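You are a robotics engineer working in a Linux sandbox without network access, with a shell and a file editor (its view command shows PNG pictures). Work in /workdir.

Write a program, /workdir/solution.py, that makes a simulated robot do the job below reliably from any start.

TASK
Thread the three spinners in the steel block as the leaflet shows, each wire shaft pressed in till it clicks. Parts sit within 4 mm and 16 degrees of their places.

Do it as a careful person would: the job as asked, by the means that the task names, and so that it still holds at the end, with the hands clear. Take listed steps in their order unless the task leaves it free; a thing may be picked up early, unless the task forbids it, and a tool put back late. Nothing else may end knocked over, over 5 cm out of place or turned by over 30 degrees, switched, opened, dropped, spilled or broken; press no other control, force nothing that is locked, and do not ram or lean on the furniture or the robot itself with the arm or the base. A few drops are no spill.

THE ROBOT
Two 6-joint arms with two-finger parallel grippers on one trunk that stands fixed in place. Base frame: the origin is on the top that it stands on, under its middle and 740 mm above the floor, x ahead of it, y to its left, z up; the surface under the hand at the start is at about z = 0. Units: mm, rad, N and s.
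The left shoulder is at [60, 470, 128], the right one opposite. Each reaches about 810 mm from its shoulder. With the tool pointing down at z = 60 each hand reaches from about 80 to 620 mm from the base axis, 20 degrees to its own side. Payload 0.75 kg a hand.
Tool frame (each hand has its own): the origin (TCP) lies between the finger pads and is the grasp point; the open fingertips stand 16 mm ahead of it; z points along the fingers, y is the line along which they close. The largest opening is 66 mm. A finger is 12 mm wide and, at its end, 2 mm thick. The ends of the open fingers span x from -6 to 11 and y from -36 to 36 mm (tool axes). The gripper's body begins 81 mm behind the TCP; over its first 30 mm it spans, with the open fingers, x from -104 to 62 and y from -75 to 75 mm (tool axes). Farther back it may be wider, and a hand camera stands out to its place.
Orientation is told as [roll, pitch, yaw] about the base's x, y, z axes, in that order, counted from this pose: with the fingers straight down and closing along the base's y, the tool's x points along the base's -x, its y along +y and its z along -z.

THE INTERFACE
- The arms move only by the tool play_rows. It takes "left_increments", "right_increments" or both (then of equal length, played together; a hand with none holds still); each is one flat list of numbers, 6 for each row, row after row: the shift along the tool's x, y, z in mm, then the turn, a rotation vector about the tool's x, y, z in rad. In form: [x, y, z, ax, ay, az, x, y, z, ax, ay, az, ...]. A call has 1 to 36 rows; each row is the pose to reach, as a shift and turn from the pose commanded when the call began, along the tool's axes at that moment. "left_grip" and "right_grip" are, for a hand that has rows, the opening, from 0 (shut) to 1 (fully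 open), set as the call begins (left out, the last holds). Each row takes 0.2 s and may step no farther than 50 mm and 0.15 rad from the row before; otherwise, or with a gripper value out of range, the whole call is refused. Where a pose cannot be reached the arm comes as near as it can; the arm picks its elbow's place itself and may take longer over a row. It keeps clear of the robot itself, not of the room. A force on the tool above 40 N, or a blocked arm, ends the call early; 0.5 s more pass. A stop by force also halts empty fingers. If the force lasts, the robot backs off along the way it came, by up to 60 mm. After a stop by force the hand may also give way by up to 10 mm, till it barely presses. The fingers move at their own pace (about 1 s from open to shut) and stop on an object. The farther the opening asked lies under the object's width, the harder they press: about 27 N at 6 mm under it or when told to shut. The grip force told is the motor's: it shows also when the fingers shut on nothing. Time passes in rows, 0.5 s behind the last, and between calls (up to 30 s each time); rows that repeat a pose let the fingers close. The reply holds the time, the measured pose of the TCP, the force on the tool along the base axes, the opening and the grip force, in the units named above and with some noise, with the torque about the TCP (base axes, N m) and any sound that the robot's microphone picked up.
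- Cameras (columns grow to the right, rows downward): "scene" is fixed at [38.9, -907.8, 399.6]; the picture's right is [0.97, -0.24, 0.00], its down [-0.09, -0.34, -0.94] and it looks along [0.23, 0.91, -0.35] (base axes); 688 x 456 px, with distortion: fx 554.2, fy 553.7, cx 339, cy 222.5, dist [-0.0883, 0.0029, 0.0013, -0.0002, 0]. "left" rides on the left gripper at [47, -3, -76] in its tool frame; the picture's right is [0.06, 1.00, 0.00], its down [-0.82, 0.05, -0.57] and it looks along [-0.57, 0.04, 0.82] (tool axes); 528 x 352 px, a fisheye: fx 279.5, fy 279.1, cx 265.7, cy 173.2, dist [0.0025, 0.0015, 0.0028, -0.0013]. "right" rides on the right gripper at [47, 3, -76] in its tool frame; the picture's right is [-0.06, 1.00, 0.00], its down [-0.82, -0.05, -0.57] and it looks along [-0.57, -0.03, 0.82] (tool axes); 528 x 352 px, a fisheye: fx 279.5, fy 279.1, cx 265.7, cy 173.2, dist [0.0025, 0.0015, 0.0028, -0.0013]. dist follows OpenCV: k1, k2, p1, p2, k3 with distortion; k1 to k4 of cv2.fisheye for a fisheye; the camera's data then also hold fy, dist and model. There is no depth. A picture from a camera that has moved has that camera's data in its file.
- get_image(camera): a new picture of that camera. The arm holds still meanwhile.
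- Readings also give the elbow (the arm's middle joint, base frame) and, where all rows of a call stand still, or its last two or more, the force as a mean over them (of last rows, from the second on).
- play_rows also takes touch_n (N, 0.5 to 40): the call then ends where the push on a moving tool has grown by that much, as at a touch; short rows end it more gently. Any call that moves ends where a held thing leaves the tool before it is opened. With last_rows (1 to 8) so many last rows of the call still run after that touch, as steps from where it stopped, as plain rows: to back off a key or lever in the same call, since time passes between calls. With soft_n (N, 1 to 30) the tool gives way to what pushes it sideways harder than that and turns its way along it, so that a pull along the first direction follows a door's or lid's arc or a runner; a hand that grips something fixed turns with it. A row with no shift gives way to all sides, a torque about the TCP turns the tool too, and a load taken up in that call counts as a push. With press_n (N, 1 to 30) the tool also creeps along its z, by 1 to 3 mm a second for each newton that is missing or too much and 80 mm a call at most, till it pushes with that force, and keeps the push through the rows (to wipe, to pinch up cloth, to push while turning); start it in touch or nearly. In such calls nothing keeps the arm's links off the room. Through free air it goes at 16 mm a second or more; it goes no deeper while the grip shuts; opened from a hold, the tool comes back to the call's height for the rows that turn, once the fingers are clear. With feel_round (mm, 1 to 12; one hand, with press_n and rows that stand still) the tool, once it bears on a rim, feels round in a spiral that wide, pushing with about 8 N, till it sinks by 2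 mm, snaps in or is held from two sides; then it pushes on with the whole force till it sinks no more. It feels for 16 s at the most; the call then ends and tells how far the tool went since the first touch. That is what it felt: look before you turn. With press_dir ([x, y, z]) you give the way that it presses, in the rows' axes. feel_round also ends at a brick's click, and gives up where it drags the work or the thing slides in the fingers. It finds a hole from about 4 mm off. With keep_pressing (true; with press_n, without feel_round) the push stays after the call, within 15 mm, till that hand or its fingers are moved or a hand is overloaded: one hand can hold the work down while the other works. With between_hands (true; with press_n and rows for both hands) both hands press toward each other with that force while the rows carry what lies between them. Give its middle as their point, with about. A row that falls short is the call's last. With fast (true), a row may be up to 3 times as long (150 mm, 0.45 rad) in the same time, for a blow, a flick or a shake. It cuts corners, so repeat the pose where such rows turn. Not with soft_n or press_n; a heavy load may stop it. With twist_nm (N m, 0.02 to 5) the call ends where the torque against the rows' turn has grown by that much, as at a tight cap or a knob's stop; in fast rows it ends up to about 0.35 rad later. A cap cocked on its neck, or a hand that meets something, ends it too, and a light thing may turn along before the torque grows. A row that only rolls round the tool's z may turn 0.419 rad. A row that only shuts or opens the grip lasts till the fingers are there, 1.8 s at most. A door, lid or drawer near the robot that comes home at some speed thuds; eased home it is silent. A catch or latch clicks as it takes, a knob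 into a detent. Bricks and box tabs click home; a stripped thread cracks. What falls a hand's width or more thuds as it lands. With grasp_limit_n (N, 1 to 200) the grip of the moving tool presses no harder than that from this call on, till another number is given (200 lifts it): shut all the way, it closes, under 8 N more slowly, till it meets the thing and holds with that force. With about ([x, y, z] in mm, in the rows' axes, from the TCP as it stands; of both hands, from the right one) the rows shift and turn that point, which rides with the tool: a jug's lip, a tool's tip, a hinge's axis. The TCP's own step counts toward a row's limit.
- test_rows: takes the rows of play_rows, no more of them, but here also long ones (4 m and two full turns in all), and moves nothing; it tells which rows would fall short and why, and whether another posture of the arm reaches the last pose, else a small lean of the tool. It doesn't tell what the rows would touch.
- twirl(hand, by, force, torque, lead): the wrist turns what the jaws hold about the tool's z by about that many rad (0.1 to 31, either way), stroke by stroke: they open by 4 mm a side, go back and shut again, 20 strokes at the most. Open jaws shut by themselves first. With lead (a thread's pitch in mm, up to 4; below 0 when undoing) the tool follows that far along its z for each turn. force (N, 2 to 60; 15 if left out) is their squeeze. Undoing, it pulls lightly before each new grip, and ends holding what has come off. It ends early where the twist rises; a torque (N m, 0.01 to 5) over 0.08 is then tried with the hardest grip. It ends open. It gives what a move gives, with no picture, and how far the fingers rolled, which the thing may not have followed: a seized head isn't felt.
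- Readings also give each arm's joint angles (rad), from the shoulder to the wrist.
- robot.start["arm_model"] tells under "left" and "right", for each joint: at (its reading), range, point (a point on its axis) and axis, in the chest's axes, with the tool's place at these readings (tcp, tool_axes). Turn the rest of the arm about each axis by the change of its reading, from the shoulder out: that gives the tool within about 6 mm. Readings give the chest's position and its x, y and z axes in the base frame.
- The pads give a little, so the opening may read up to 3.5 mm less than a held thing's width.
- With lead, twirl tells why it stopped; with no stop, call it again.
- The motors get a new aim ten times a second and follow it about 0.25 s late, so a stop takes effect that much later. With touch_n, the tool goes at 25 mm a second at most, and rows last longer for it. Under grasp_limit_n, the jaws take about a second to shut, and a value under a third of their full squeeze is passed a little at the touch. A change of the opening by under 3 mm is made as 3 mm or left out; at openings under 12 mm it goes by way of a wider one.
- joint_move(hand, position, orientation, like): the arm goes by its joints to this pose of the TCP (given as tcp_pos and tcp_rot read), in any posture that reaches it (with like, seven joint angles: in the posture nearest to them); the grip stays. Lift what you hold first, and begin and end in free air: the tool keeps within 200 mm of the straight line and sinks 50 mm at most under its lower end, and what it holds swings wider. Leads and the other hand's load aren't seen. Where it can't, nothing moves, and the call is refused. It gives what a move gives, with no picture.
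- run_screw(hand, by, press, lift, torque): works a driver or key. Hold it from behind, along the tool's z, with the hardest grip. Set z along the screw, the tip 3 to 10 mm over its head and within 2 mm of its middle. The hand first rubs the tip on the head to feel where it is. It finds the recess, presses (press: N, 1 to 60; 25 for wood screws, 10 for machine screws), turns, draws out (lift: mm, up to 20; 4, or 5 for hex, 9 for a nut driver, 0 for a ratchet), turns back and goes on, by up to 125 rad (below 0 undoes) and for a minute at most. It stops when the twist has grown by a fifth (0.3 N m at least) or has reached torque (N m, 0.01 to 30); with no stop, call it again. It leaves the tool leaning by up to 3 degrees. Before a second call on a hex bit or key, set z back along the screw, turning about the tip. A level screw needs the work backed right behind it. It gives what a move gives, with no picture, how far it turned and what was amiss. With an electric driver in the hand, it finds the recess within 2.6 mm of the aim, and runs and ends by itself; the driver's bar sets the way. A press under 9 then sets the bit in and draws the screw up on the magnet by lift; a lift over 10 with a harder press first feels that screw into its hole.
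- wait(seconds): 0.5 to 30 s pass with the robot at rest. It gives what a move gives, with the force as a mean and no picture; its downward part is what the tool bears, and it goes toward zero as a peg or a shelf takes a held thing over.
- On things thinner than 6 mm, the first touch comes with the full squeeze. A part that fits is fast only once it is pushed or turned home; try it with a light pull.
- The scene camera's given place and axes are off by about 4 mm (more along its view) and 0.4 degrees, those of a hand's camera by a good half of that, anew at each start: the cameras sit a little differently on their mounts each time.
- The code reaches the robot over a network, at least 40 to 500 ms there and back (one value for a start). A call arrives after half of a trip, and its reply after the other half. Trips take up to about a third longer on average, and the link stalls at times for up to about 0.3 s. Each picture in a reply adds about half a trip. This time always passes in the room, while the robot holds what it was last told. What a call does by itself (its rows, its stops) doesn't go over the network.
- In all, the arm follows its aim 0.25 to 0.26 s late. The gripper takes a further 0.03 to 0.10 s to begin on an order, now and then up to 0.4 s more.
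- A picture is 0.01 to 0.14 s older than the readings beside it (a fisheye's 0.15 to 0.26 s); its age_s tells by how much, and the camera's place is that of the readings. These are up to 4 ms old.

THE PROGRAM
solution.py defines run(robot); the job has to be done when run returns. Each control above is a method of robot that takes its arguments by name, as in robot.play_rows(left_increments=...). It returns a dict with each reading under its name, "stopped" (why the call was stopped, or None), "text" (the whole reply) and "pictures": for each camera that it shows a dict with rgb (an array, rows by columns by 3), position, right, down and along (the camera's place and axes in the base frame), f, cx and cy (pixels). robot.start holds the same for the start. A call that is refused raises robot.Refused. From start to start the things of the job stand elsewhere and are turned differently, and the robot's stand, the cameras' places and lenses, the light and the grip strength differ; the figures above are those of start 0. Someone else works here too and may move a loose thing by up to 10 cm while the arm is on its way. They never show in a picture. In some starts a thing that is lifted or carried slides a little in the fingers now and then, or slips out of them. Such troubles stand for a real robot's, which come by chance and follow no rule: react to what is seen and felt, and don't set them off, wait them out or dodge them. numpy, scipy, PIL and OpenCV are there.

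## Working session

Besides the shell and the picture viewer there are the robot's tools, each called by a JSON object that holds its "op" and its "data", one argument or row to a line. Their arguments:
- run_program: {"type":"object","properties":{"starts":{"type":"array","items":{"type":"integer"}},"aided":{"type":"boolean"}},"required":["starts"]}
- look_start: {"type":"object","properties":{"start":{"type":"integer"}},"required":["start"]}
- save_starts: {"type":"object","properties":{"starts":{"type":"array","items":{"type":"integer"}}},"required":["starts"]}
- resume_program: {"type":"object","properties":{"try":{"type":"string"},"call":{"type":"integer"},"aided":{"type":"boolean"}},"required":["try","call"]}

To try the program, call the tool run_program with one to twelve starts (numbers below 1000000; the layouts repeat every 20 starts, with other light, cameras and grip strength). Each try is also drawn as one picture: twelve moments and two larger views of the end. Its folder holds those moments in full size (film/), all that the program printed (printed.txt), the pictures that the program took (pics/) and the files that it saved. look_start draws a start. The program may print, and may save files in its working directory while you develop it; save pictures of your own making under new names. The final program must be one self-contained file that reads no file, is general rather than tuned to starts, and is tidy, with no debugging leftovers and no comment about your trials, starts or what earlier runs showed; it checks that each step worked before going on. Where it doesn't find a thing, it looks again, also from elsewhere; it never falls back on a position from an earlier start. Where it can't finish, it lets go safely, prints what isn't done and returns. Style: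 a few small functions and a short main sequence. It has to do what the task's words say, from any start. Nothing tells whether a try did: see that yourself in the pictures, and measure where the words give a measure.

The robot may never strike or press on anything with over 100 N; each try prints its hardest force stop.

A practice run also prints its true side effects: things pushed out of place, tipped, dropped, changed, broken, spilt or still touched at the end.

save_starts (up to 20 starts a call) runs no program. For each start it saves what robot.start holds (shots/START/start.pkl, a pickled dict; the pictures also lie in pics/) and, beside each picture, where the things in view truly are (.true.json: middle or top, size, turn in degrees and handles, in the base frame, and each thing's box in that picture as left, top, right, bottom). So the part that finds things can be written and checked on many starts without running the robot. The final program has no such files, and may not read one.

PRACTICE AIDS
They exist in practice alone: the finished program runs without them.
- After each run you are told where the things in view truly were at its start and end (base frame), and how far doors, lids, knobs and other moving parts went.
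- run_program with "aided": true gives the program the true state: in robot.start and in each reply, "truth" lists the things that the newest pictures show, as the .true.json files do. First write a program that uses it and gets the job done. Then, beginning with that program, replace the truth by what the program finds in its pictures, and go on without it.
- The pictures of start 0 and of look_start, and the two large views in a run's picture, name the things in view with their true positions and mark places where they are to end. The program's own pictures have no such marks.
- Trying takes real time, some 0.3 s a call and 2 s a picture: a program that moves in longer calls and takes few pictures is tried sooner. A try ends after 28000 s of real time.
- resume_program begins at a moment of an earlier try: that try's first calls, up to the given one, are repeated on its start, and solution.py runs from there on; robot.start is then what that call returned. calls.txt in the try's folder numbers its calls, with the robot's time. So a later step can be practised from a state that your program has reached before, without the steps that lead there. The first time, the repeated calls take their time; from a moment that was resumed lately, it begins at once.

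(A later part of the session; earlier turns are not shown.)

```bash
cd /workdir; cat src/55_shapes.py
```

```text
# ---------------------------------------------------------------- what the things look like

# Mean and spread of log brightness, log red/green and log green/blue, with the table as the grey of 125.
MATERIALS = {
    'grey': ((-0.10, 0.00, 0.00), (0.35, 0.03, 0.035)),
    'wood': ((0.02, 0.17, 0.31), (0.28, 0.035, 0.07)),
    'white': ((0.40, 0.02, 0.03), (0.18, 0.03, 0.045)),
    'black': ((-0.90, 0.07, 0.09), (0.32, 0.07, 0.11)),
    'brass': ((-0.32, 0.25, 0.77), (0.38, 0.06, 0.17)),
    'purple': ((-0.45, 0.30, -0.57), (0.40, 0.08, 0.17)),
    'green': ((-0.64, -0.28, 0.90), (0.42, 0.11, 0.25)),
    'orange': ((-0.66, 0.66, 0.68), (0.42, 0.11, 0.22)),
    'red': ((-0.50, 0.93, 0.14), (0.32, 0.19, 0.10)),
    'yellow': ((-0.06, 0.14, 1.05), (0.25, 0.035, 0.22)),
}


def colour_features(rgb):
    red, green, blue = np.moveaxis(np.log((rgb + 8.0) / 133), -1, 0)
    return np.stack([(red + green + blue) / 3, red - green, green - blue], -1)


def belief_tables():
    """For each material, how sure a colour (in steps of 4) is to be of it."""
    grid = colour_features(np.mgrid[2:256:4, 2:256:4, 2:256:4].reshape(3, -1).T)
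    odds = {name: (1 + (((grid - mean) / spread) ** 2).sum(1) / 8) ** -5.5 / np.prod(spread)
            for name, (mean, spread) in MATERIALS.items()}
    total = sum(odds.values())
    tables = {name: (o / total).astype(np.float32) for name, o in odds.items()}
    tables['steel'] = tables['grey'] + tables['white'] + 0.5 * tables['black']
    tables['silver'], tables['pearl'] = 0.3 * tables['grey'] + tables['white'], tables['white']
    return tables


BELIEF = belief_tables()
# In the shade these are as grey as the room, and only a faint edge round a smooth inside tells them.
PALE = ('silver', 'pearl')


def belief(rgb, material, shade=1.0):
    """How sure each colour is to be of a material that may be so many times darker than in the open."""
    steps = [np.clip(rgb * gain, 0, 255).astype(np.int32) >> 2 for gain in {1.0, shade ** 0.5, shade}]
    return np.max([BELIEF[material][(s[..., 0] << 12) + (s[..., 1] << 6) + s[..., 2]] for s in steps], 0)


class Piece:
    """A convex piece of a thing, and at how many spots its outline is looked for.

    A piece that faces one way is a mark on the surface; one of two points is a thin line.
    """

    def __init__(self, points, material, spots, weight=1.0, faces=None):
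        self.points, self.material, self.spots = np.asarray(points, float), material, spots
        self.weight, self.faces = weight, faces
        self.hull = ConvexHull(self.points) if faces is None and len(points) > 2 else None

    def skin(self):
        """Small balls all over its surface."""
        if len(self.points) == 2:
            return rod(*self.points, 1.0, 3.0)
        corners = self.points[self.hull.simplices]
        points = np.linspace(corners, np.roll(corners, 1, 1), 12).reshape(-1, 3)
        points = points[np.unique(points // 4.5, axis=0, return_index=True)[1]]
        return np.c_[points, np.full(len(points), 0.5)]


def lathe(*profile):
    """Points of a body that is round about z, from (radius, height) pairs."""
    angle = np.arange(24) * np.pi / 12
    return np.vstack([np.c_[r * np.cos(angle + k / 8), r * np.sin(angle + k / 8), np.full(24, z)]
                      for k, (r, z) in enumerate(profile)])


def holes(height):
    return [Piece(lathe((2.0, z)), 'hole', 10, 0.5, faces) for z, faces in ((height - 0.5, UP), (0.5, -UP))]


def spoon():
    """Points of the blade's egg-shaped lens; it hangs toward +x."""
    ring, angle = np.repeat([1.0, 0.75, -0.75], 40), np.tile(np.arange(40) * np.pi / 20, 3)
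    along, across = abs(ring) * np.cos(angle), abs(ring) * np.sin(angle)
    flat = np.c_[1.8 * np.sign(ring) * np.sqrt(1 - ring ** 2), 16.05 * across * (1 + 0.21 * along), -22.9 * (1 + along)]
    return flat @ about(1, -0.39).T + [8.87, 0, 8.3]


class Shape:
    """A kind of thing: its pieces in its own frame, whose z runs up the hole from the lower mouth."""

    def __init__(self, kind, colour, pieces):
        self.kind, self.colour, self.pieces = kind, colour, pieces
        self.points = np.vstack([piece.points for piece in pieces])
        self.middle = (pieces[0].points.min(0) + pieces[0].points.max(0)) / 2
        self.sure_score = 0.36 if pieces[0].material in PALE else 0.17 if kind == 'wire' else 0.25
        self.balls = np.vstack([np.zeros((0, 4))] + [piece.skin() for piece in pieces if piece.faces is None])

    def __str__(self):
        return f'{self.colour} {self.kind}'


def bead(colour):
    height, material = np.linspace(-6, 6, 11), 'pearl' if colour == 'white' else colour
    return Shape('bead', colour, [Piece(lathe(*zip(np.sqrt(6.6 ** 2 - height ** 2), height + 6)), material, 32)] + holes(12))


def skirt(colour):
    return Shape('skirt', colour, [Piece(lathe((15.4, 2.3), (15.1, 11), (12.2, 23), (7.9, 34)), colour, 48, 0.2),
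                                   Piece(lathe((7.35, 34), (7.35, 46.5), (6.4, 48)), colour, 32)] + holes(48)[:1])


def blade(colour):
    return Shape('blade', colour, [Piece(spoon(), 'brass' if colour == 'gold' else 'silver', 60),
                                   Piece(lathe((3.9, 0), (3.9, 11.8)), 'brass', 28)] + holes(11.8))


WEIGHT = Shape('weight', 'brass', [Piece(lathe((5.6, 0), (6.55, 2), (6.8, 6), (6.75, 12.5), (5.9, 19.4), (3.7, 25.3)), 'brass', 44)] + holes(25.3))
WIRE_TIP, EYE_END = 141.0, -17.0
WIRE = Shape('wire', 'steel', [Piece(lathe((3.6, 0), (3.6, 39.5)), 'steel', 40, 0.5), Piece(lathe((6, -3), (6, 0)), 'brass', 24),
                               Piece(lathe((3.9, 39.5), (1.3, 43.5)), 'brass', 16),
                               Piece([(0, 0, 46), (0, 0, WIRE_TIP)], 'steel', 30)])


# ---------------------------------------------------------------- fitting a shape's outline to pictures

FAN = np.stack([f(np.arange(48) * np.pi / 24) for f in (np.cos, np.sin)], 1)


def outline(shape, eyes):
    """Spots on a shape's outline as seen from these eyes (in its frame), their outward normals and their weights."""
    ahead = unit(unit(shape.points - eyes[:, None]).mean(1))
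    aside = unit(np.cross(ahead, [0.31, 0.52, 0.8]))
    fan = FAN @ np.stack([aside, np.cross(ahead, aside)], 1)
    each = np.arange(len(eyes))[:, None]

    def flat(points):
        rays = points - eyes[:, None]
        return rays / np.maximum(rays @ ahead[..., None], 1.0)

    spots, normals, limits = [], [], []
    for piece in shape.pieces:
        reach = flat(piece.points) @ flip(fan)
        corners = piece.points[reach.argmax(1)]
        sides = np.roll(corners, -1, 1) - corners
        length = np.linalg.norm(flat(corners + sides) - flat(corners), axis=-1) + 1e-12
        ends = length.cumsum(1)
        at = (np.arange(piece.spots) + 0.5) / piece.spots * ends[:, -1:]
        k = (at[..., None] > ends[:, None]).sum(-1)
        spots.append(corners[each, k] + sides[each, k] * (1 - (ends[each, k] - at) / length[each, k])[..., None])
        normals.append(unit(np.cross(sides[each, k], spots[-1] - eyes[:, None])))
        limits.append(reach.max(1)[:, None] + 0.002)
    weights = []
    for piece, on_piece in zip(shape.pieces, spots):
        reach = flat(on_piece) @ flip(fan)
        weight = np.full(on_piece.shape[:2], piece.weight)
        if piece.faces is not None:
            weight *= unit(eyes[:, None] - on_piece) @ piece.faces > 0.3
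        for other, limit in zip(shape.pieces, limits):
            if other is not piece and other.hull:
                if piece.faces is None or not np.isclose(other.points[:, 2], piece.points[0, 2], atol=0.6).any():
                    weight *= ~(reach < limit).all(-1)
        weights.append(weight)
    return np.concatenate(spots, 1), np.concatenate(normals, 1), np.concatenate(weights, 1)


def edge_signs(piece, colours, shade):
    """How much each step (of 0.6 pixels) along the normals looks like this piece's outline, from 0 to 1."""
    bright = colours[..., 4:-4, :].mean(-1) + 30
    if len(piece.points) == 2:
        colours = ndimage.uniform_filter1d(colours, 3, axis=1)
        left, right = (colours[..., 4:-4, :] - colours[..., s, :] for s in (slice(None, -8), slice(8, None)))
        ridge = np.sqrt(np.maximum((left * right).sum(-1), 0)) / bright
        return ridge ** 2 / (ridge ** 2 + 0.15 ** 2)
    change = colours[..., 5:-3, :] - colours[..., 3:-5, :]
    if piece.material == 'hole':
        edge = np.maximum(change.mean(-1), 0) / bright
        return edge ** 2 / (edge ** 2 + 0.15 ** 2)
    edge, pale = np.linalg.norm(change, axis=-1) / bright, piece.material in PALE
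    own = belief(colours, 'steel' if pale else piece.material, shade)
    inside, outside = (own[..., :-8] + own[..., 2:-6]) / 2, 0 if pale else (own[..., 8:] + own[..., 6:-2]) / 2
    return edge ** 2 / (edge ** 2 + (0.08 if pale else 0.15) ** 2) * (0.12 + 0.88 * inside) * (1 - 0.7 * outside)


def read_outline(shape, p, R, views, blur, grown, pivot):
    """For each spot of the outline: pose lever, how far out the edge seems (pixels), its trust, its weight, its match."""
    eyes = (np.array([v.p for v in views]) - p) @ R
    spots, normals, weights = outline(shape, eyes)
    pixel = np.linalg.norm(spots - eyes[:, None], axis=-1, keepdims=True) / 280
    reach = int(blur * 2.4 / 0.6) + 1
    steps = 0.6 * np.arange(-reach - 4, reach + 5)
    colours, seen = [], []
    for view, at, out in zip(views, p + spots @ R.T, normals * pixel @ R.T):
        start = view.pixels(at)
        where = (start[:, None] + (steps + grown)[:, None] * (view.pixels(at + out) - start)[:, None]).astype(np.float32)
        colours.append(cv2.remap(view.balanced(), where[..., 0], where[..., 1], cv2.INTER_LINEAR))
        seen.append(cv2.remap(view.uncovered(), where[..., 0], where[..., 1], cv2.INTER_NEAREST))
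    colours, seen, steps = np.array(colours, np.float32), np.array(seen, bool), steps[4:-4]
    parts = np.split(colours, np.cumsum([piece.spots for piece in shape.pieces])[:-1], 1)
    signs = np.concatenate([edge_signs(*pair, views[0].shade) for pair in zip(shape.pieces, parts)], 1) * seen[..., 4:-4]
    weights = weights * seen[..., reach + 2:reach + 7].all(-1)
    odds = signs ** 2 * np.exp(-0.5 * (steps / blur) ** 2) + 1e-9
    total = odds.sum(-1)
    mean = odds @ steps / total
    sharp = np.clip(1 - (odds @ steps ** 2 / total - mean ** 2) / blur ** 2, 0.4, 1)
    levers = np.concatenate([normals, np.cross(spots - pivot, normals)], -1) / pixel
    match = signs[..., reach - 1:reach + 2].max(-1)
    return levers, mean / sharp, sharp * total / (total + 0.03 * blur), weights, match


class Sighting:
    """A shape's pose, with how well it matches the pictures and how well they pin it down."""

    def __init__(self, shape, p, R):
        self.shape, self.p, self.R = shape, np.array(p, float), np.array(R, float)
        self.match, self.score, self.spread = 0.0, 0.0, np.full(6, np.inf)

    def at(self, local):
        return self.p + np.asarray(local, float) @ self.R.T

    def depth_of(self, points):
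        """How far inside the thing each point lies; below zero outside."""
        local = np.c_[(points - self.p) @ self.R, np.ones(len(points))]
        return np.max([-(local @ piece.hull.equations.T).max(1) for piece in self.shape.pieces if piece.hull], 0)

    def in_frame(self, p, R):
        """The same pose, told in the frame (p, R)."""
        return Sighting(self.shape, (self.p - p) @ R, R.T @ self.R)

    def from_frame(self, p, R):
        return Sighting(self.shape, p + R @ self.p, R @ self.R)

    @property
    def balls(self):
        return np.c_[self.at(self.shape.balls[:, :3]), self.shape.balls[:, 3]]

    @property
    def middle(self):
        return self.at(self.shape.middle)

    @property
    def axis(self):
        return self.R[:, 2]

    @property
    def heading(self):
        return np.arctan2(self.R[1, 0], self.R[0, 0])


def fit(guess, views, shift=8.0, swivel=0.4, blurs=(4, 3, 2, 1.5, 1, 1, 1), axes=np.eye(3), pivot=None):
    """The pose near a guess at which the outline meets the edges in the pictures.

    shift and swivel tell how far off the guess may be, along and about the given axes through the pivot.
    """
    shape, pivot = guess.shape, guess.shape.middle if pivot is None else pivot
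    place, R, grown, own = guess.at(pivot), guess.R, 0.0, guess.R.T @ axes
    prior = block_diag(*(own / np.square(leeway) @ own.T for leeway in (shift, swivel)), 0.3 ** -2)
    for blur in blurs:
        levers, offsets, trust, weights, match = read_outline(shape, place - R @ pivot, R, views, blur, grown, pivot)
        levers = np.concatenate([levers, np.ones_like(levers[..., :1])], -1).reshape(-1, 7)
        weighted = levers.T * (trust * weights).ravel() / blur ** 2
        normal = weighted @ levers + prior
        moved = np.r_[(place - guess.at(pivot)) @ guess.R, rotvec(guess.R.T @ R), grown]
        step = np.linalg.solve(normal, weighted @ offsets.ravel() - prior @ moved)
        place, R, grown = place + R @ step[:3], R @ turn(step[3:6]), grown + step[6]
    found = Sighting(shape, place - R @ pivot, R)
    found.match = (match * weights).sum() / (weights.sum() + 2)
    found.spread = np.sqrt(np.diag(np.linalg.inv(normal)))[:6]
    return found


def share_of(material, points, views, shade=1.0):
    """The share of these points (a set for each picture) that show this material."""
    beliefs = []
    for view, own in zip(views, points):
        where = view.pixels(own)[None].astype(np.float32)
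        clear = cv2.remap(view.uncovered(), where, None, cv2.INTER_NEAREST) > 0
        beliefs.extend(belief(cv2.remap(view.balanced(), where, None, cv2.INTER_LINEAR)[clear], material, shade))
    return (np.sum(beliefs) + 0.3) / (len(beliefs) + 1)


def smoothness(seen, rims, views):
    """The share of the spokes of a sighting's main piece along which the brightness changes only gently."""
    middle, gentle = seen.shape.pieces[0].points.mean(0), []
    for view, rim in zip(views, rims):
        where = view.pixels(seen.at(middle + np.linspace(0.1, 0.8, 15)[:, None, None] * (rim - middle))).astype(np.float32)
        steps = abs(np.diff(np.log(cv2.remap(view.balanced(), where, None, cv2.INTER_LINEAR).mean(-1) + 30), axis=0))
        clear = cv2.remap(view.uncovered(), where, None, cv2.INTER_NEAREST).all(0)
        gentle.extend(np.exp(-(steps.max(0) / 0.09) ** 2)[clear])
    return (np.sum(gentle) + 0.5) / (len(gentle) + 1)


def contrast(seen, views):
    """How well a sighting's pieces are filled with their colours, and what lies round the main piece is not."""
    spots, normals, _ = outline(seen.shape, (np.array([v.p for v in views]) - seen.p) @ seen.R)
    main, filled = seen.shape.pieces[0], []
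    for piece, rim in zip(seen.shape.pieces, np.split(spots, np.cumsum([p.spots for p in seen.shape.pieces]), 1)):
        if piece.hull:
            middle = piece.points.mean(0)
            inner = seen.at(middle + np.hstack([0.3 * (rim - middle), 0.7 * (rim - middle)]))
            filled.append(share_of('steel' if piece.material in PALE else piece.material, inner, views, views[0].shade))
    fill = np.prod(filled) ** (1 / len(filled))
    if main.material in PALE:
        return fill * smoothness(seen, spots[:, :main.spots], views)
    round_it = main.material != 'steel' and share_of(main.material, seen.at(spots + 3 * normals)[:, :main.spots], views)
    return fill * (1 - round_it)


def best_fit(guesses, views, **options):
    """Of the fits that start from these guesses, the one whose outline and colours agree best with the pictures."""
    fits = [fit(guess, views, **options) for guess in guesses]
    for seen in fits:
        seen.score = seen.match * contrast(seen, views)
    return max(fits, key=lambda s: s.score)


def line_profile(view, points, offsets):
    """The sideways direction, and how clearly a thin line shows at these offsets (mm) beside an upright row of points."""
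    aside = unit(np.cross(points[0] - view.p, UP))
    flank = max(1.1, np.linalg.norm(points[0] - view.p) / 100)
    where = [view.pixels(points[:, None] + (offsets + d)[:, None] * aside).astype(np.float32) for d in (0, -flank, flank)]
    line, left, right = (cv2.blur(cv2.remap(view.balanced(), w, None, cv2.INTER_LINEAR).astype(np.float32), (1, 7)) for w in where)
    seen = np.min([cv2.erode(cv2.remap(view.uncovered(), w, None, cv2.INTER_NEAREST), np.ones((7, 1))) for w in where], 0)
    ridge = np.sqrt(np.maximum(((line - left) * (line - right)).sum(-1), 0)) / (line.mean(-1) + 30)
    return aside, (seen * ridge / (ridge + 0.06)).sum(0) / (seen.sum(0) + 8)


def find_line(views, low, high, leeway):
    """How far an upright wire stands from where it is expected, and in how many pictures it shows there."""
    offsets, shifts = np.arange(-8, 8.01, 0.1), grid(np.arange(-5, 5.1, 0.2), np.arange(-5, 5.1, 0.2), 0)
    profiles = [line_profile(view, np.linspace(low, high, 60), offsets) for view in views]
    score = sum(np.interp(shifts @ aside, offsets, profile) for aside, profile in profiles)
    best = shifts[np.argmax(score - 0.03 * (shifts ** 2).sum(1) / leeway ** 2)]
    normal, pull, count = np.eye(3) / leeway ** 2, np.zeros(3), 0
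    for aside, profile in profiles:
        near = abs(offsets - best @ aside) < 0.9
        peak = np.maximum(profile - 0.5 * (profile[near].max() + np.median(profile)), 0) * near
        if profile[near].max() > np.median(profile) + 0.1:
            normal, pull = normal + np.outer(aside, aside) / 0.2 ** 2, pull + aside * (peak @ offsets / peak.sum()) / 0.2 ** 2
            count += 1
    return np.linalg.solve(normal, pull), count


# The tilts (degrees, about the thing's y) at which each kind comes to rest, and the headings tried for each.
RESTS = {'bead': [(0, 1)], 'weight': [(0, 1), (90, 8)], 'skirt': [(0, 1), (100, 8)], 'blade': [(-48, 10), (116, 10)],
         'wire': [(90, 24)]}


def best_views(views, point, count=7, walls=()):
    """The nearest pictures that show this point, clear of the fingers and of some slabs."""
    def shows(view):
        way = unit(view.p - point)
        return ((abs(view.pixels(point) - view.lens.centre) < [250, 162]).all() and np.isinf(view.to_fingers(-way[None], 2.0))[0]
                and all(wall.gap(point + np.arange(8, 80, 4.0)[:, None] * way).min() > 0 for wall in walls))
    return sorted(filter(shows, views), key=lambda v: np.linalg.norm(v.p - point))[:count]


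def identify(shape, point, views):
    """The best pose of a shape whose middle is near this point, however it may lie."""
    pixel = np.mean([np.linalg.norm(v.p - point) for v in views]) / 280
    coarse = np.maximum(np.array([5.0, 4.0, 3.0, 2.0]) / pixel * np.ptp(shape.pieces[0].points, axis=0).max() / 45, 2)
    poses = [about(2, 2 * np.pi * k / count) @ about(1, np.radians(tilt))
             for tilt, count in RESTS[shape.kind] for k in range(count)]
    swivel = 0.01 if shape.kind == 'bead' else 0.4
    rough = [fit(Sighting(shape, point - R @ shape.middle, R), views, swivel=swivel, blurs=[*coarse, 1.5]) for R in poses]
    tipped = abs(np.arccos(np.clip([[s.axis[2], R[2, 2]] for s, R in zip(rough, poses)], -1, 1)) @ [1, -1])
    best = np.argsort([-s.match for s in rough] / (1 + (tipped / 0.7) ** 4))[:4]
    return best_fit([rough[k] for k in best], views, swivel=swivel, blurs=(2, 2, 1.5, 1, 1, 1))


def find_on_wire(shape, seat, heights, views):
    """The best pose of a shape on the upright line through this seat, with its foot near one of these heights."""
    options = dict(shift=(1, 1, 4), swivel=(0.05, 0.05, 0.01) if shape.kind != 'blade' else (0.025, 0.025, 0.2), pivot=6 * UP)
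    guesses = [Sighting(shape, np.r_[seat[:2], z], R) for z in heights
               for R in about(2, np.radians(np.arange(0, 360, 20 if shape.kind == 'blade' else 360)))]
    rough = sorted((fit(guess, views, blurs=(7, 5, 3, 2), **options) for guess in guesses), key=lambda s: -s.match)
    return best_fit(rough[:10], views, blurs=(2, 1.5, 1, 1), **options)


def grain(view, points):
    """The fine pattern of light and dark that a picture shows at a sheet of points; nil where it is covered."""
    where = view.pixels(points).astype(np.float32)
    clear = cv2.erode(cv2.remap(view.uncovered(), where, None, cv2.INTER_NEAREST), np.ones((3, 3))).astype(np.float32)
    bright = np.log(cv2.remap(view.balanced(), where, None, cv2.INTER_LINEAR).mean(-1) + 10).astype(np.float32)
    fine, coarse = (cv2.GaussianBlur(bright * clear, (0, 0), s) / (cv2.GaussianBlur(clear, (0, 0), s) + 1e-3) for s in (0.9, 3.5))
    return np.tanh((fine - coarse) / 0.03) * clear


def has_come_along(before, after, board, point):
    """Whether the part of a board round this point has moved with the hand from one picture to the other."""
    sheet = np.r_[point[:2], BOARD_TOP] + grid(np.arange(-75, 76, 1.5), np.arange(-75, 76, 1.5), 0).reshape(101, 101, 3)
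    first = grain(before, sheet) * (Slab(board.p, board.R, (114, 104, 50)).gap(sheet) < 0)
    seconds = [grain(after, sheet + share * (after.tool_p - before.tool_p)) * (first != 0) for share in (0, 0.6, 0.8, 1)]
    alike = [(first * second).sum() / np.sqrt((first ** 2 * (second != 0)).sum() * (second ** 2).sum() + 100) for second in seconds]
    note('  along', np.array(alike) * 100)  #D
    return max(alike[1:]) > alike[0] + 0.05
```

```bash
cd /workdir; cat src/62_finding.py src/64_bench.py src/66_plan.py
```

```text
# ---------------------------------------------------------------- finding things in the survey's pictures

CELL = 3.0
GROUND = np.mgrid[60:570:CELL, -560:580:CELL].transpose(1, 2, 0)


def from_above(views, height, materials):
    """For each material, a map of how much the pictures agree that it is there at this height."""
    points = np.dstack([GROUND, np.full(GROUND.shape[:2], height)])
    sums, total = np.zeros((len(materials),) + GROUND.shape[:2]), 0.3
    for view in views:
        where = view.pixels(points).astype(np.float32)
        colours = cv2.remap(view.balanced(), where[..., 0], where[..., 1], cv2.INTER_LINEAR)
        weight = cv2.remap(view.uncovered(), where[..., 0], where[..., 1], cv2.INTER_NEAREST) * np.minimum(
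            (view.p[2] - height) / np.linalg.norm(points - view.p, axis=-1) + 0.1, 1) ** 4
        sums += [weight * belief(colours, m) for m in materials]
        total = total + weight
    return dict(zip(materials, sums / total))


def pattern_pose(maps, pattern, headings):
    """Where a pattern of patches (material, x range, y range, weight) fits the maps best: position and axes."""
    grid, best = np.mgrid[-168:169:CELL, -168:169:CELL].transpose(1, 2, 0), []
    for R in about(2, np.radians(headings)):
        x, y = np.moveaxis(grid @ R[:2, :2], -1, 0)
        kernels = {material: 0 for material, *_ in pattern}
        for material, xs, ys, weight in pattern:
            patch = (x > xs[0]) & (x < xs[1]) & (y > ys[0]) & (y < ys[1])
            kernels[material] += patch * weight / patch.sum()
        score = sum(cv2.filter2D(maps[m], -1, k, borderType=cv2.BORDER_CONSTANT) for m, k in kernels.items())
        best.append((score.max(), np.r_[GROUND.reshape(-1, 2)[score.argmax()], 0], R))
    return max(best, key=lambda b: b[0])[1:]


def marks(colour, x):
    """The hole and the coloured label of one station of the block."""
    return [Piece(lathe((4.8, BLOCK_TOP)) + [x, 0, 0], 'hole', 24, faces=UP),
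            Piece(grid((x - 25, x + 25), (-27, -19), BLOCK_TOP + 0.4), colour, 40, faces=UP)]


STATIONS = {'purple': -95.0, 'green': 0.0, 'orange': 95.0}
BLOCK_TOP, BOARD_TOP, RACK_TOP = 22.0, 12.0, 30.0
BLOCK = Shape('block', 'steel', [Piece(grid((-130, 130), (-30, 30), (0, BLOCK_TOP)), 'steel', 60, 0.15)]
              + [piece for station in STATIONS.items() for piece in marks(*station)])
BOARD = Shape('board', 'wooden', [Piece(grid((-110, 110), (-100, 100), (0, BOARD_TOP)), 'wood', 120, 0.3),
                                  Piece(grid((-107, -95), (-45, 45), BOARD_TOP), 'white', 60, faces=UP)])
# x, y and top of the pegs on the left and on the right board, and the places in the rack.
PEGS = {-1: [(x, y, top) for x, top in ((5, 70), (-70, 32)) for y in (-62, 0, 62)],
        1: [(55, y, 78) for y in (-62, 0, 62)] + [(-18, y, 30) for y in (-46, 0, 46)] + [(-70, y, 30) for y in (-69, -23, 23, 69)]}
RACK = [(85.0, y, RACK_TOP + 3) for y in (-62, 0, 62)]


def find_board(views, wood, side):
    own = {'wood': wood * (GROUND[..., 1] * side < 0)}
    pattern = [('wood', (-110, 110), (-100, 100), 2.4), ('wood', (-122, 122), (-112, 112), -2.0)]
    guess = Sighting(BOARD, *pattern_pose(own, pattern, np.arange(-44, 45, 4)))
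    return fit(guess, best_views(views, guess.middle, 12), swivel=(1e-3, 1e-3, 0.05))


def find_block(views, before=None):
    pattern = [(colour, (x - 25 - rim, x + 25 + rim), (-27 - rim, -19 + rim), weight)
               for colour, x in STATIONS.items() for rim, weight in ((0, 1.0), (9, -1.0))]
    guess = Sighting(BLOCK, *pattern_pose(from_above(views, BLOCK_TOP, list(STATIONS)), pattern, np.arange(0, 360, 4)))
    fits = [fit(g, best_views(views, g.middle, 12), swivel=(1e-3, 1e-3, 0.05)) for g in (guess, before) if g]
    return max(fits, key=lambda s: s.match)


def find_leaflet(spots):
    """The slab that the leaflet on its stand fills, from the spots of the calibration that lie on it."""
    spots = spots[(spots[:, 0] > 400) & (spots[:, 2] > 20) & (abs(spots[:, 1]) < 400)]
    rows = np.c_[spots[:, 1:], np.ones(len(spots))]
    plane = least_squares(lambda c: rows @ c - spots[:, 0], [0, 0.57, 480], loss='cauchy').x
    back = unit([1, -plane[0], -plane[1]])
    along = unit(np.cross(UP, back))
    on_it = spots[abs(rows @ plane - spots[:, 0]) < 3]
    y = np.percentile(on_it[:, 1], [0.5, 99.5]).mean()
    return Slab(np.array([plane[0] * y + plane[2], y, 0]) + 100 * back, np.c_[back, along, np.cross(back, along)], (102, 215, 330))


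def blobs(maps, radius, count):
    """The middles of the strongest round patches of this radius, in maps of one material at several heights."""
    strength = np.array([cv2.GaussianBlur(m, (0, 0), radius / CELL / 1.6) - cv2.GaussianBlur(m, (0, 0), radius / CELL * 1.3)
                         for m in maps.values()])
    best, height = strength.max(0), np.array(list(maps))[strength.argmax(0)]
    peaks = (best == ndimage.maximum_filter(best, int(radius / CELL) * 2 + 1)) & (best > 0.02)
    return np.c_[GROUND[peaks], height[peaks]][np.argsort(-best[peaks])][:count]


def find_parts(bench, shapes, known):
    """The best sightings of these shapes (one for each entry) in the last survey, off the known things."""
    materials = sorted({shape.pieces[0].material for shape in shapes} | {'brass'})
    maps, found = {h: from_above(bench.views, h, materials) for h in (8.0, 19.0, 28.0, 40.0)}, []

    def vacant(points):
        return all(thing.depth_of(np.atleast_2d(points)).max() < -1.5 for thing in known + found)

    def showing(point):
        return best_views(bench.views, point, walls=bench.walls())

    for shape in sorted(set(shapes), key=lambda s: (s.kind == 'bead', s is SILVER, s is WEIGHT, str(s))):
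        main = shape.pieces[0]
        points = blobs({h: m[main.material] for h, m in maps.items()}, np.ptp(main.points[:, 1]) / 2, 60)
        points = [p for p in points if bench.likely(shape, p) and vacant(p) and len(showing(p)) > 1]
        tried = [identify(shape, p, showing(p)) for p in points[:shapes.count(shape) + 3 + len(bench.absent)]]
        for thing in bench.loose:
            if thing.shape is shape and len(showing(thing.middle)) > 1:
                tried.append(best_fit([thing], showing(thing.middle), shift=2.0, swivel=0.03, blurs=(2, 1.5, 1, 1)))
                tried[-1].score *= 1.3
        for seen in sorted(tried, key=lambda s: -s.score * bench.likely(shape, s.middle + 3 * UP)):
            cores = seen.at([piece.points.mean(0) for piece in shape.pieces if piece.hull])
            if seen.score > 0.05 and vacant(cores) and sum(f.shape is shape for f in found) < shapes.count(shape):
                found.append(seen)
    return found


# ---------------------------------------------------------------- what is known of the table

def upright(thing, height):
    """The same thing, level and at this height."""
    return Sighting(thing.shape, np.r_[thing.p[:2], height], about(2, thing.heading))


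class Bench:
    """The two hands, the fixtures, the loose parts, what is on each wire so far, and sightings that proved wrong."""

    def __init__(self, hands):
        self.hands, self.stacks, self.loose = hands, {colour: [] for colour in STATIONS}, []
        self.views, self.boards, self.block, self.leaflet = [], {}, None, None
        self.absent, self.surveys = [], 0

    def other(self, hand):
        return self.hands[hand is self.hands[0]]

    def take_stock(self, views):
        """Finds the fixtures and all the parts that aren't threaded yet in the pictures of a survey."""
        wood = from_above(views, BOARD_TOP, ['wood'])['wood']
        self.views, self.boards = views, {side: find_board(views, wood, side) for side in PEGS}
        before, self.block = self.block, find_block(views, self.block)
        for thing in self.threaded():
            moved = thing.in_frame(before.p, before.R).from_frame(np.r_[self.block.p[:2], before.p[2]], self.block.R)
            thing.p, thing.R = moved.p, moved.R
        wanted = [shape for colour in STATIONS for shape in self.missing(colour)]
        racked = [fit(Sighting(WIRE, p, np.eye(3)), best_views(views, p + 50 * UP), 3.0, 0.03) for p in self.boards[-1].at(RACK)]
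        wires = sorted(racked, key=lambda w: -w.match)[:wanted.count(WIRE)]
        self.loose = wires + find_parts(self, [s for s in wanted if s is not WIRE], wires + self.threaded())

    def likely(self, shape, point):
        """Nil inside the leaflet, the block and the boards' labels; low far from a shape's board and where it was not."""
        barred = [Slab(board.at((-101, 0, 0)), board.R, (6, 45, BOARD_TOP + 2)) for board in self.boards.values()]
        barred += [self.leaflet, self.walls()[1]]
        home = self.boards[1 if shape.kind in ('bead', 'blade') else -1]
        doubts = sum(thing.shape is shape and np.linalg.norm(thing.middle - point) < 18 for thing in self.absent)
        return all(slab.gap(point) > 0 for slab in barred) * 0.4 ** (doubts + (np.linalg.norm(point - home.p) > 280))

    def level(self):
        """Tilts and lifts the frame so that the things rest at the known heights of table, boards, pegs and rack."""
        feet = [self.block.p] + [board.at((-101, 0, 0)) for board in self.boards.values()]
        for thing in self.loose:
            points = thing.at(thing.shape.points)
            foot = points[points[:, 2].argmin()]
            rests = np.array([RACK_TOP] if thing.shape is WIRE else [0, BOARD_TOP, 20.0])
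            feet.append(foot - UP * rests[abs(foot[2] - self.block.p[2] - rests).argmin()])
        rows = np.c_[np.array(feet)[:, :2], np.ones(len(feet))]
        plane = least_squares(lambda c: rows @ c - np.array(feet)[:, 2], [0, 0, self.block.p[2]], loss='cauchy').x
        p, R = plane[2] * UP, turn([plane[1], -plane[0], 0])
        for arm in (hand.arm for hand in self.hands):
            arm.shoulder, arm.axes = (arm.shoulder - p) @ R, R.T @ arm.axes
        for view in self.views:
            view.locate()
        self.loose = [thing.in_frame(p, R) for thing in self.loose]
        self.block = upright(self.block.in_frame(p, R), 0)
        self.boards = {side: upright(board.in_frame(p, R), 0) for side, board in self.boards.items()}

    def threaded(self):
        return [thing for stack in self.stacks.values() for thing in stack]

    def missing(self, colour):
        return [step[colour] for step in STEPS if colour in step][len(self.stacks[colour]):]

    def hole(self, colour):
        return self.block.at((STATIONS[colour], 0, BLOCK_TOP))

    def room(self, hand, but=None):
        """What this hand has to keep clear of, leaving out one thing."""
        balls = [thing.balls for thing in self.loose + self.threaded() if thing is not but]
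        balls += [rod(board.at((x, y, BOARD_TOP)), board.at((x, y, top - 3.5)), 3.5)
                  for side, board in self.boards.items() for x, y, top in PEGS[side]]
        slabs = [Slab(board.p, board.R, (110, 100, BOARD_TOP)) for board in self.boards.values()]
        return Room(hand, self.other(hand), balls, slabs + self.walls() + [self.leaflet])

    def walls(self):
        """The rack and the block."""
        return [Slab(self.boards[-1].at((84, 0, 0)), self.boards[-1].R, (13, 86, RACK_TOP)),
                Slab(self.block.p, self.block.R, (130, 30, BLOCK_TOP))]

    def unhidden(self, views, point, but=None):
        """These pictures, with the other things that lie before a point counted as cover."""
        things = [thing for thing in self.loose + self.threaded() if thing is not but and thing.shape is not WIRE]
        return [view.without(thing for thing in things if np.linalg.norm(thing.middle - view.p) < np.linalg.norm(point - view.p) + 10)
                for view in views]


# ---------------------------------------------------------------- choosing grasps and postures

class Site:
    """Where a kind of thing can be held: its width there, the ends of the line on which the pads touch, and a cost."""

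    def __init__(self, width, low, high, cost=0.0, force=200.0):
        self.width, self.touch, self.cost, self.force = width, np.linspace(low, high, 6), cost, force
        self.middle = self.touch.mean(0)


SITES = {'wire': [Site(7.5, 4 * UP, 4 * UP)],
         'skirt': [Site(15.0, 37 * UP, 46 * UP), Site(29.6, 8 * UP, 14 * UP, 6.0, 8.0)],
         'weight': [Site(14.0, 5 * UP, 12 * UP)],
         'bead': [Site(13.0, 6 * UP, 6 * UP)],
         'blade': [Site(8.0, 2 * UP, 11 * UP), Site(32.1, (18.7, 0, -15.7), (19.8, 0, -18.5), 4.0, 12.0)]}
# The height on each kind's axis that has to meet the hole or the wire's tip.
MOUTH = {'wire': EYE_END, 'skirt': 34.0, 'weight': 0.0, 'bead': 0.0, 'blade': 0.0}
# How far above a threaded thing's foot the next one comes to rest.
HEIGHT = {'wire': 4.0, 'skirt': 48.0, 'weight': 26.0, 'bead': 12.0, 'blade': 12.0}


class Held(Sighting):
    """A thing in a hand, told in the tool's frame; its anchor is where it was when last known to have moved."""

    def __init__(self, thing, site, anchor=None):
        super().__init__(thing.shape, thing.p, thing.R)
        self.site, self.anchor = site, anchor or self

    def tool_pose(self, foot, axes):
        """The TCP and the tool's axes that put the thing in this pose."""
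        R = axes @ self.R.T
        return foot - R @ self.p, R

    def load(self):
        """A few points spread over the thing."""
        points = self.balls[:, :3] if self.shape is not WIRE else np.vstack([self.balls[:, :3], self.at(EYE_END * UP)])
        return points[np.unique(points // 9, axis=0, return_index=True)[1]]


def seat_of(bench, colour, below=None):
    """Where the foot of the next thing at this station is to end, or of the one with so many things below it."""
    stack, hole = bench.stacks[colour][:below], bench.hole(colour)
    return np.r_[(stack[0].p if stack else hole)[:2], hole[2] + 3 + sum(HEIGHT[thing.shape.kind] for thing in stack)]


def entry_of(bench, colour):
    """The point that the mouth of the next thing at this station has to pass."""
    stack, hole = bench.stacks[colour], bench.hole(colour)
    return np.r_[stack[0].p[:2], hole[2] + 3 + WIRE_TIP] if stack else hole


def room_cost(room, q, opening, least=-2.5):
    """The cost of how little room each posture leaves; infinite where there is too little."""
    fine, cost = room.hand.arm.allows(q, 0.06), np.full(len(q), np.inf)
    if fine.any():
        front, rest = room.gaps(q[fine], opening)
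        cost[fine] = np.where((front > least) & (rest > 4), short_of(front, 3.0, 1.6) + short_of(rest, 14, 6), np.inf)
    return cost


def descents(bench, room, colour, held, headings):
    """For each heading of a held thing over its station: a cost, and how far above its seat the hand has to let go."""
    kind, arm = held.shape.kind, room.hand.arm
    seat, entry = seat_of(bench, colour), entry_of(bench, colour)
    fall = entry[2] - seat[2] - MOUTH[kind]
    above = np.r_[fall + max(MOUTH[kind], 0) + 20, np.maximum(fall - 7, 0) * np.array([1, 0.7, 0.45, 0.25, 0.12]), 3, 1]
    q = arm.inverse(*held.tool_pose((seat + above[:, None] * UP)[:, None], about(2, headings)))
    costs = np.full(q.shape[:2], np.inf)
    for k in range(len(above)):
        going = np.isfinite(costs[k - 1]) & (abs(q[k] - q[k - 1]).max(1) < 1.2) if k else np.ones(len(headings), bool)
        costs[k, going] = room_cost(room, q[k, going], held.site.width + 3, -0.5) + arm.strain(q[k, going]) * (1 if k < 2 else 0.3)
    total = np.maximum.accumulate(np.nan_to_num(costs, nan=np.inf, posinf=np.inf))[1:] + above[1:, None] / (0.5 if kind == 'wire' else 12)
    return total.min(0), above[1:][total.argmin(0)]


def heading_error(bench, heading):
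    return wrap(heading - bench.block.heading - BLADE_HEADING)


def best_descent(bench, room, colour, held, step=6):
    """The cost, the thing's heading and the height of letting go for the best way to bring it down at its station."""
    headings = np.radians(np.arange(0, 360, step)) - heading_error(bench, 0.0)
    costs, above = descents(bench, room, colour, held, headings)
    if held.shape.kind == 'blade':
        off = abs(heading_error(bench, headings))
        costs = costs + 0.8 * (off > 0.01) + 0.3 * off
    return costs.min(), headings[costs.argmin()], above[costs.argmin()]


def holds(shape, site):
    """Ways to hold a shape at a site: the TCP and the tool's axes in its frame, a cost, and groups of like ways.

    A wire is held with a corner of the fingertips just above its flange, to press on it there.
    """
    sides = np.arange(0, 360, 10) if shape.kind != 'blade' else (0, 180) if site.cost else np.r_[-40:41:10, 140:221:10]
    if shape is WIRE:
        lean, side, z = grid(np.radians((-50, -45, 45, 50, 55)), np.radians(sides), 16).T
        x = np.where(lean > 0, 8.0, -3.5)
    else:
        lean, side, x, z = grid(np.radians(np.arange(-170, 181, 10)), np.radians(sides), (-5.5, -3, 0, 2.5, 5, 7.5, 10), (8, 10.5, 12.5, 14.5)).T
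    R, pad, middle = tool_axes(side, lean), np.c_[x, 0 * x, z], site.middle
    on_pad = pad[:, None] + (site.touch - middle) @ R
    firm = np.clip(np.minimum(7.25 - abs(on_pad[..., 0] - 2.25), 16 - on_pad[..., 2]) / 5, 0, 1).mean(1)
    cost = site.cost + (shape.kind == 'blade') * 8 * np.sin(side) ** 2
    if shape is not WIRE:
        cost += np.where(firm > 0.15, 5 * (1 - firm) ** 2, np.inf)
    return middle - apply(R, pad), R, cost, lean + 10 * (shape.kind == 'blade') * (np.cos(side) < 0)


def threading_cost(bench, hand, colour):
    """Rates a way of holding a thing by how well it can be seen and brought down at this station."""
    room = bench.room(hand)

    def cost(held):
        lean = np.arctan2(-held.axis[0], -held.axis[2])
        if abs(lean) > 1.95 or (held.shape.kind == 'blade' and held.site.cost):
            return np.inf
        sight = 0.5 * (lean - 0.5) ** 2 if lean > 0 else 0.4 + 1.2 * min(-2 * lean, 1) + 0.3 * lean ** 2
        return sight + best_descent(bench, room, colour, held, 15)[0]
    return cost


class Grasp:
    def __init__(self, hand, thing, site, p, R, opening, cost):
        self.hand, self.thing, self.site, self.p, self.R, self.opening, self.cost = hand, thing, site, p, R, opening, cost


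def plan_grasp(bench, hand, thing, onward, near=None, limit=np.inf):
    """The best grasp of a thing that costs less than the limit, or None.

    onward rates each way of holding it for what is to follow; near are tool axes to keep to.
    """
    arm, room, others, best = hand.arm, bench.room(hand), bench.room(hand, but=thing), None
    room.sunk = others.sunk = np.clip(-room.to_slabs(thing.at(thing.shape.points)).min(), 0, 3)
    if thing.shape.kind != 'blade' and thing.axis[2] < 0.99:
        level = unit(np.cross(UP, thing.axis))
        thing.R = np.c_[np.cross(level, thing.axis), level, thing.axis]
    for site in SITES[thing.shape.kind]:
        local_p, local_R, cost, group = holds(thing.shape, site)
        p, R = thing.at(local_p), thing.R @ local_R
        q = arm.inverse(p, R)
        cost = cost + arm.strain(q) + 6 * R[:, 2, 1] ** 2 + 0.4 * R[:, 2, 0] ** 2
        if near is not None:
            cost += np.minimum(4 * np.linalg.norm(rotvec(R @ near.T), axis=1), 1.0)
        cost[~(arm.allows(q, 0.08) & (R[:, 2, 2] < -0.3) & (cost < limit))] = np.inf
        for lift in (25, 50, 75):
            cost[~arm.allows(arm.inverse(p + lift * UP, R), 0.03)] = np.inf
        for value in np.unique(group[np.isfinite(cost)]):
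            k = np.flatnonzero(group == value)[cost[group == value].argmin()]
            cost[group == value] += onward(Held(thing.in_frame(p[k], R[k]), site))
        order = np.argsort(cost)
        for first in range(0, len(order), 150):
            some = order[first:first + 150]
            some = some[cost[some] < limit]
            if not len(some):
                break
            own = ((thing.balls[:, :3] - p[some, None]) @ R[some]).astype(np.float32)
            gap = np.min([solid.gap(own, site.width + 2).min(1) for solid in GRIPPER], 0)
            cost[some] += short_of(gap, 0.2, 0.4)
            some = some[cost[some] < limit]
            shut = room_cost(others, q[some], site.width)
            for slack, extra in ((13.0, 0.0), (8.0, 0.8)):
                total = cost[some] + extra + approach_cost(room, p[some], R[some], site.width + slack, shut.copy())
                if total.min(initial=np.inf) < limit:
                    k, limit = some[total.argmin()], total.min()
                    best = Grasp(hand, thing, site, p[k], R[k], site.width + slack, limit)
    return best


def approach_cost(room, p, R, opening, worst):
    """The cost of the tightest place on the way along the fingers to each pose, or the worst cost so far."""
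    for back in (0, 8, 16, 26):
        going = np.isfinite(worst)
        q = room.hand.arm.inverse(p[going] - back * R[going, :, 2], R[going])
        worst[going] = np.maximum(worst[going], room_cost(room, q, opening))
    return worst


def viewing_costs(room, points, p, R):
    """Joint angles for these tool poses, and how poorly and how unsafely the camera sees some points from each."""
    hand, (eye, axes) = room.hand, room.hand.mount()
    q, load = hand.arm.inverse(p, R), hand.held and hand.held.load()
    local = (points - p[:, None]) @ R - eye
    rays, away = unit(local), np.linalg.norm(local, axis=-1)
    seen = (abs(hand.lens.pixels(local @ axes) - hand.lens.centre) < [235, 155]).all(-1)
    seen &= np.min([finger.hit(eye, rays, hand.opening, 2.0) for finger in FINGERS], 0) > away
    if load is not None:
        seen &= (((load - eye) ** 2).sum(1) - (rays @ (load - eye).T) ** 2).min(-1) > (LOAD_RADIUS + 3) ** 2
    gap = room.room_at(q, hand.opening, load)
    cost = np.where(gap > 5, 6 * (1 - seen.mean(1)) + away.mean(1) / 50 + short_of(gap, 14, 4.5) + hand.arm.strain(q), np.inf)
    if np.isinf(cost.min()):
        raise Stopped('no place to look from')
    return q, cost


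def viewpoints_beside(room, points, p, R):
    """Two postures near a pose and with its axes, from which some points are seen from different sides."""
    aside = unit(R[:, 1] * [1, 1, 0])
    offsets = grid(np.arange(-60, 61, 20), np.arange(-48, 49, 12), (-30, -15, 0, 15, 35, 60, 100))
    places = p + offsets @ np.array([np.cross(aside, UP), aside, UP])
    q, cost = viewing_costs(room, points, places, R)
    cost = cost + np.linalg.norm(offsets, axis=1) / 70
    eyes = places + R @ room.hand.mount()[0] - points.mean(0)
    x, y, _ = unit(eyes).T
    apart, round_it = cdist(unit(eyes), unit(eyes)), abs(np.outer(x, y) - np.outer(y, x))
    pairs = cost[:, None] + cost + short_of(apart, 0.55, 0.15) + short_of(round_it, 0.25, 0.1)
    return sorted(q[list(np.unravel_index(pairs.argmin(), pairs.shape))], key=lambda q: np.linalg.norm(q - room.hand.joints))


def side_view(room, thing):
    """A tool pose near the present posture for a picture of a thing from the side, as joint angles."""
    heading, lean, y, z = grid(np.radians(np.arange(0, 360, 15)), np.radians((20, 35, 50)), (-10, 10), (38, 60)).T
    R = tool_axes(heading, lean)
    q, cost = viewing_costs(room, few(thing.balls), thing.middle - apply(R, np.c_[0 * y + 15, y, z]), R)
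    return q[np.argmin(cost + np.linalg.norm(np.nan_to_num(q) - room.hand.joints, axis=1) + (lean - 0.8) ** 2)]


def few(balls):
    return balls[::len(balls) // 25 + 1, :3]
```

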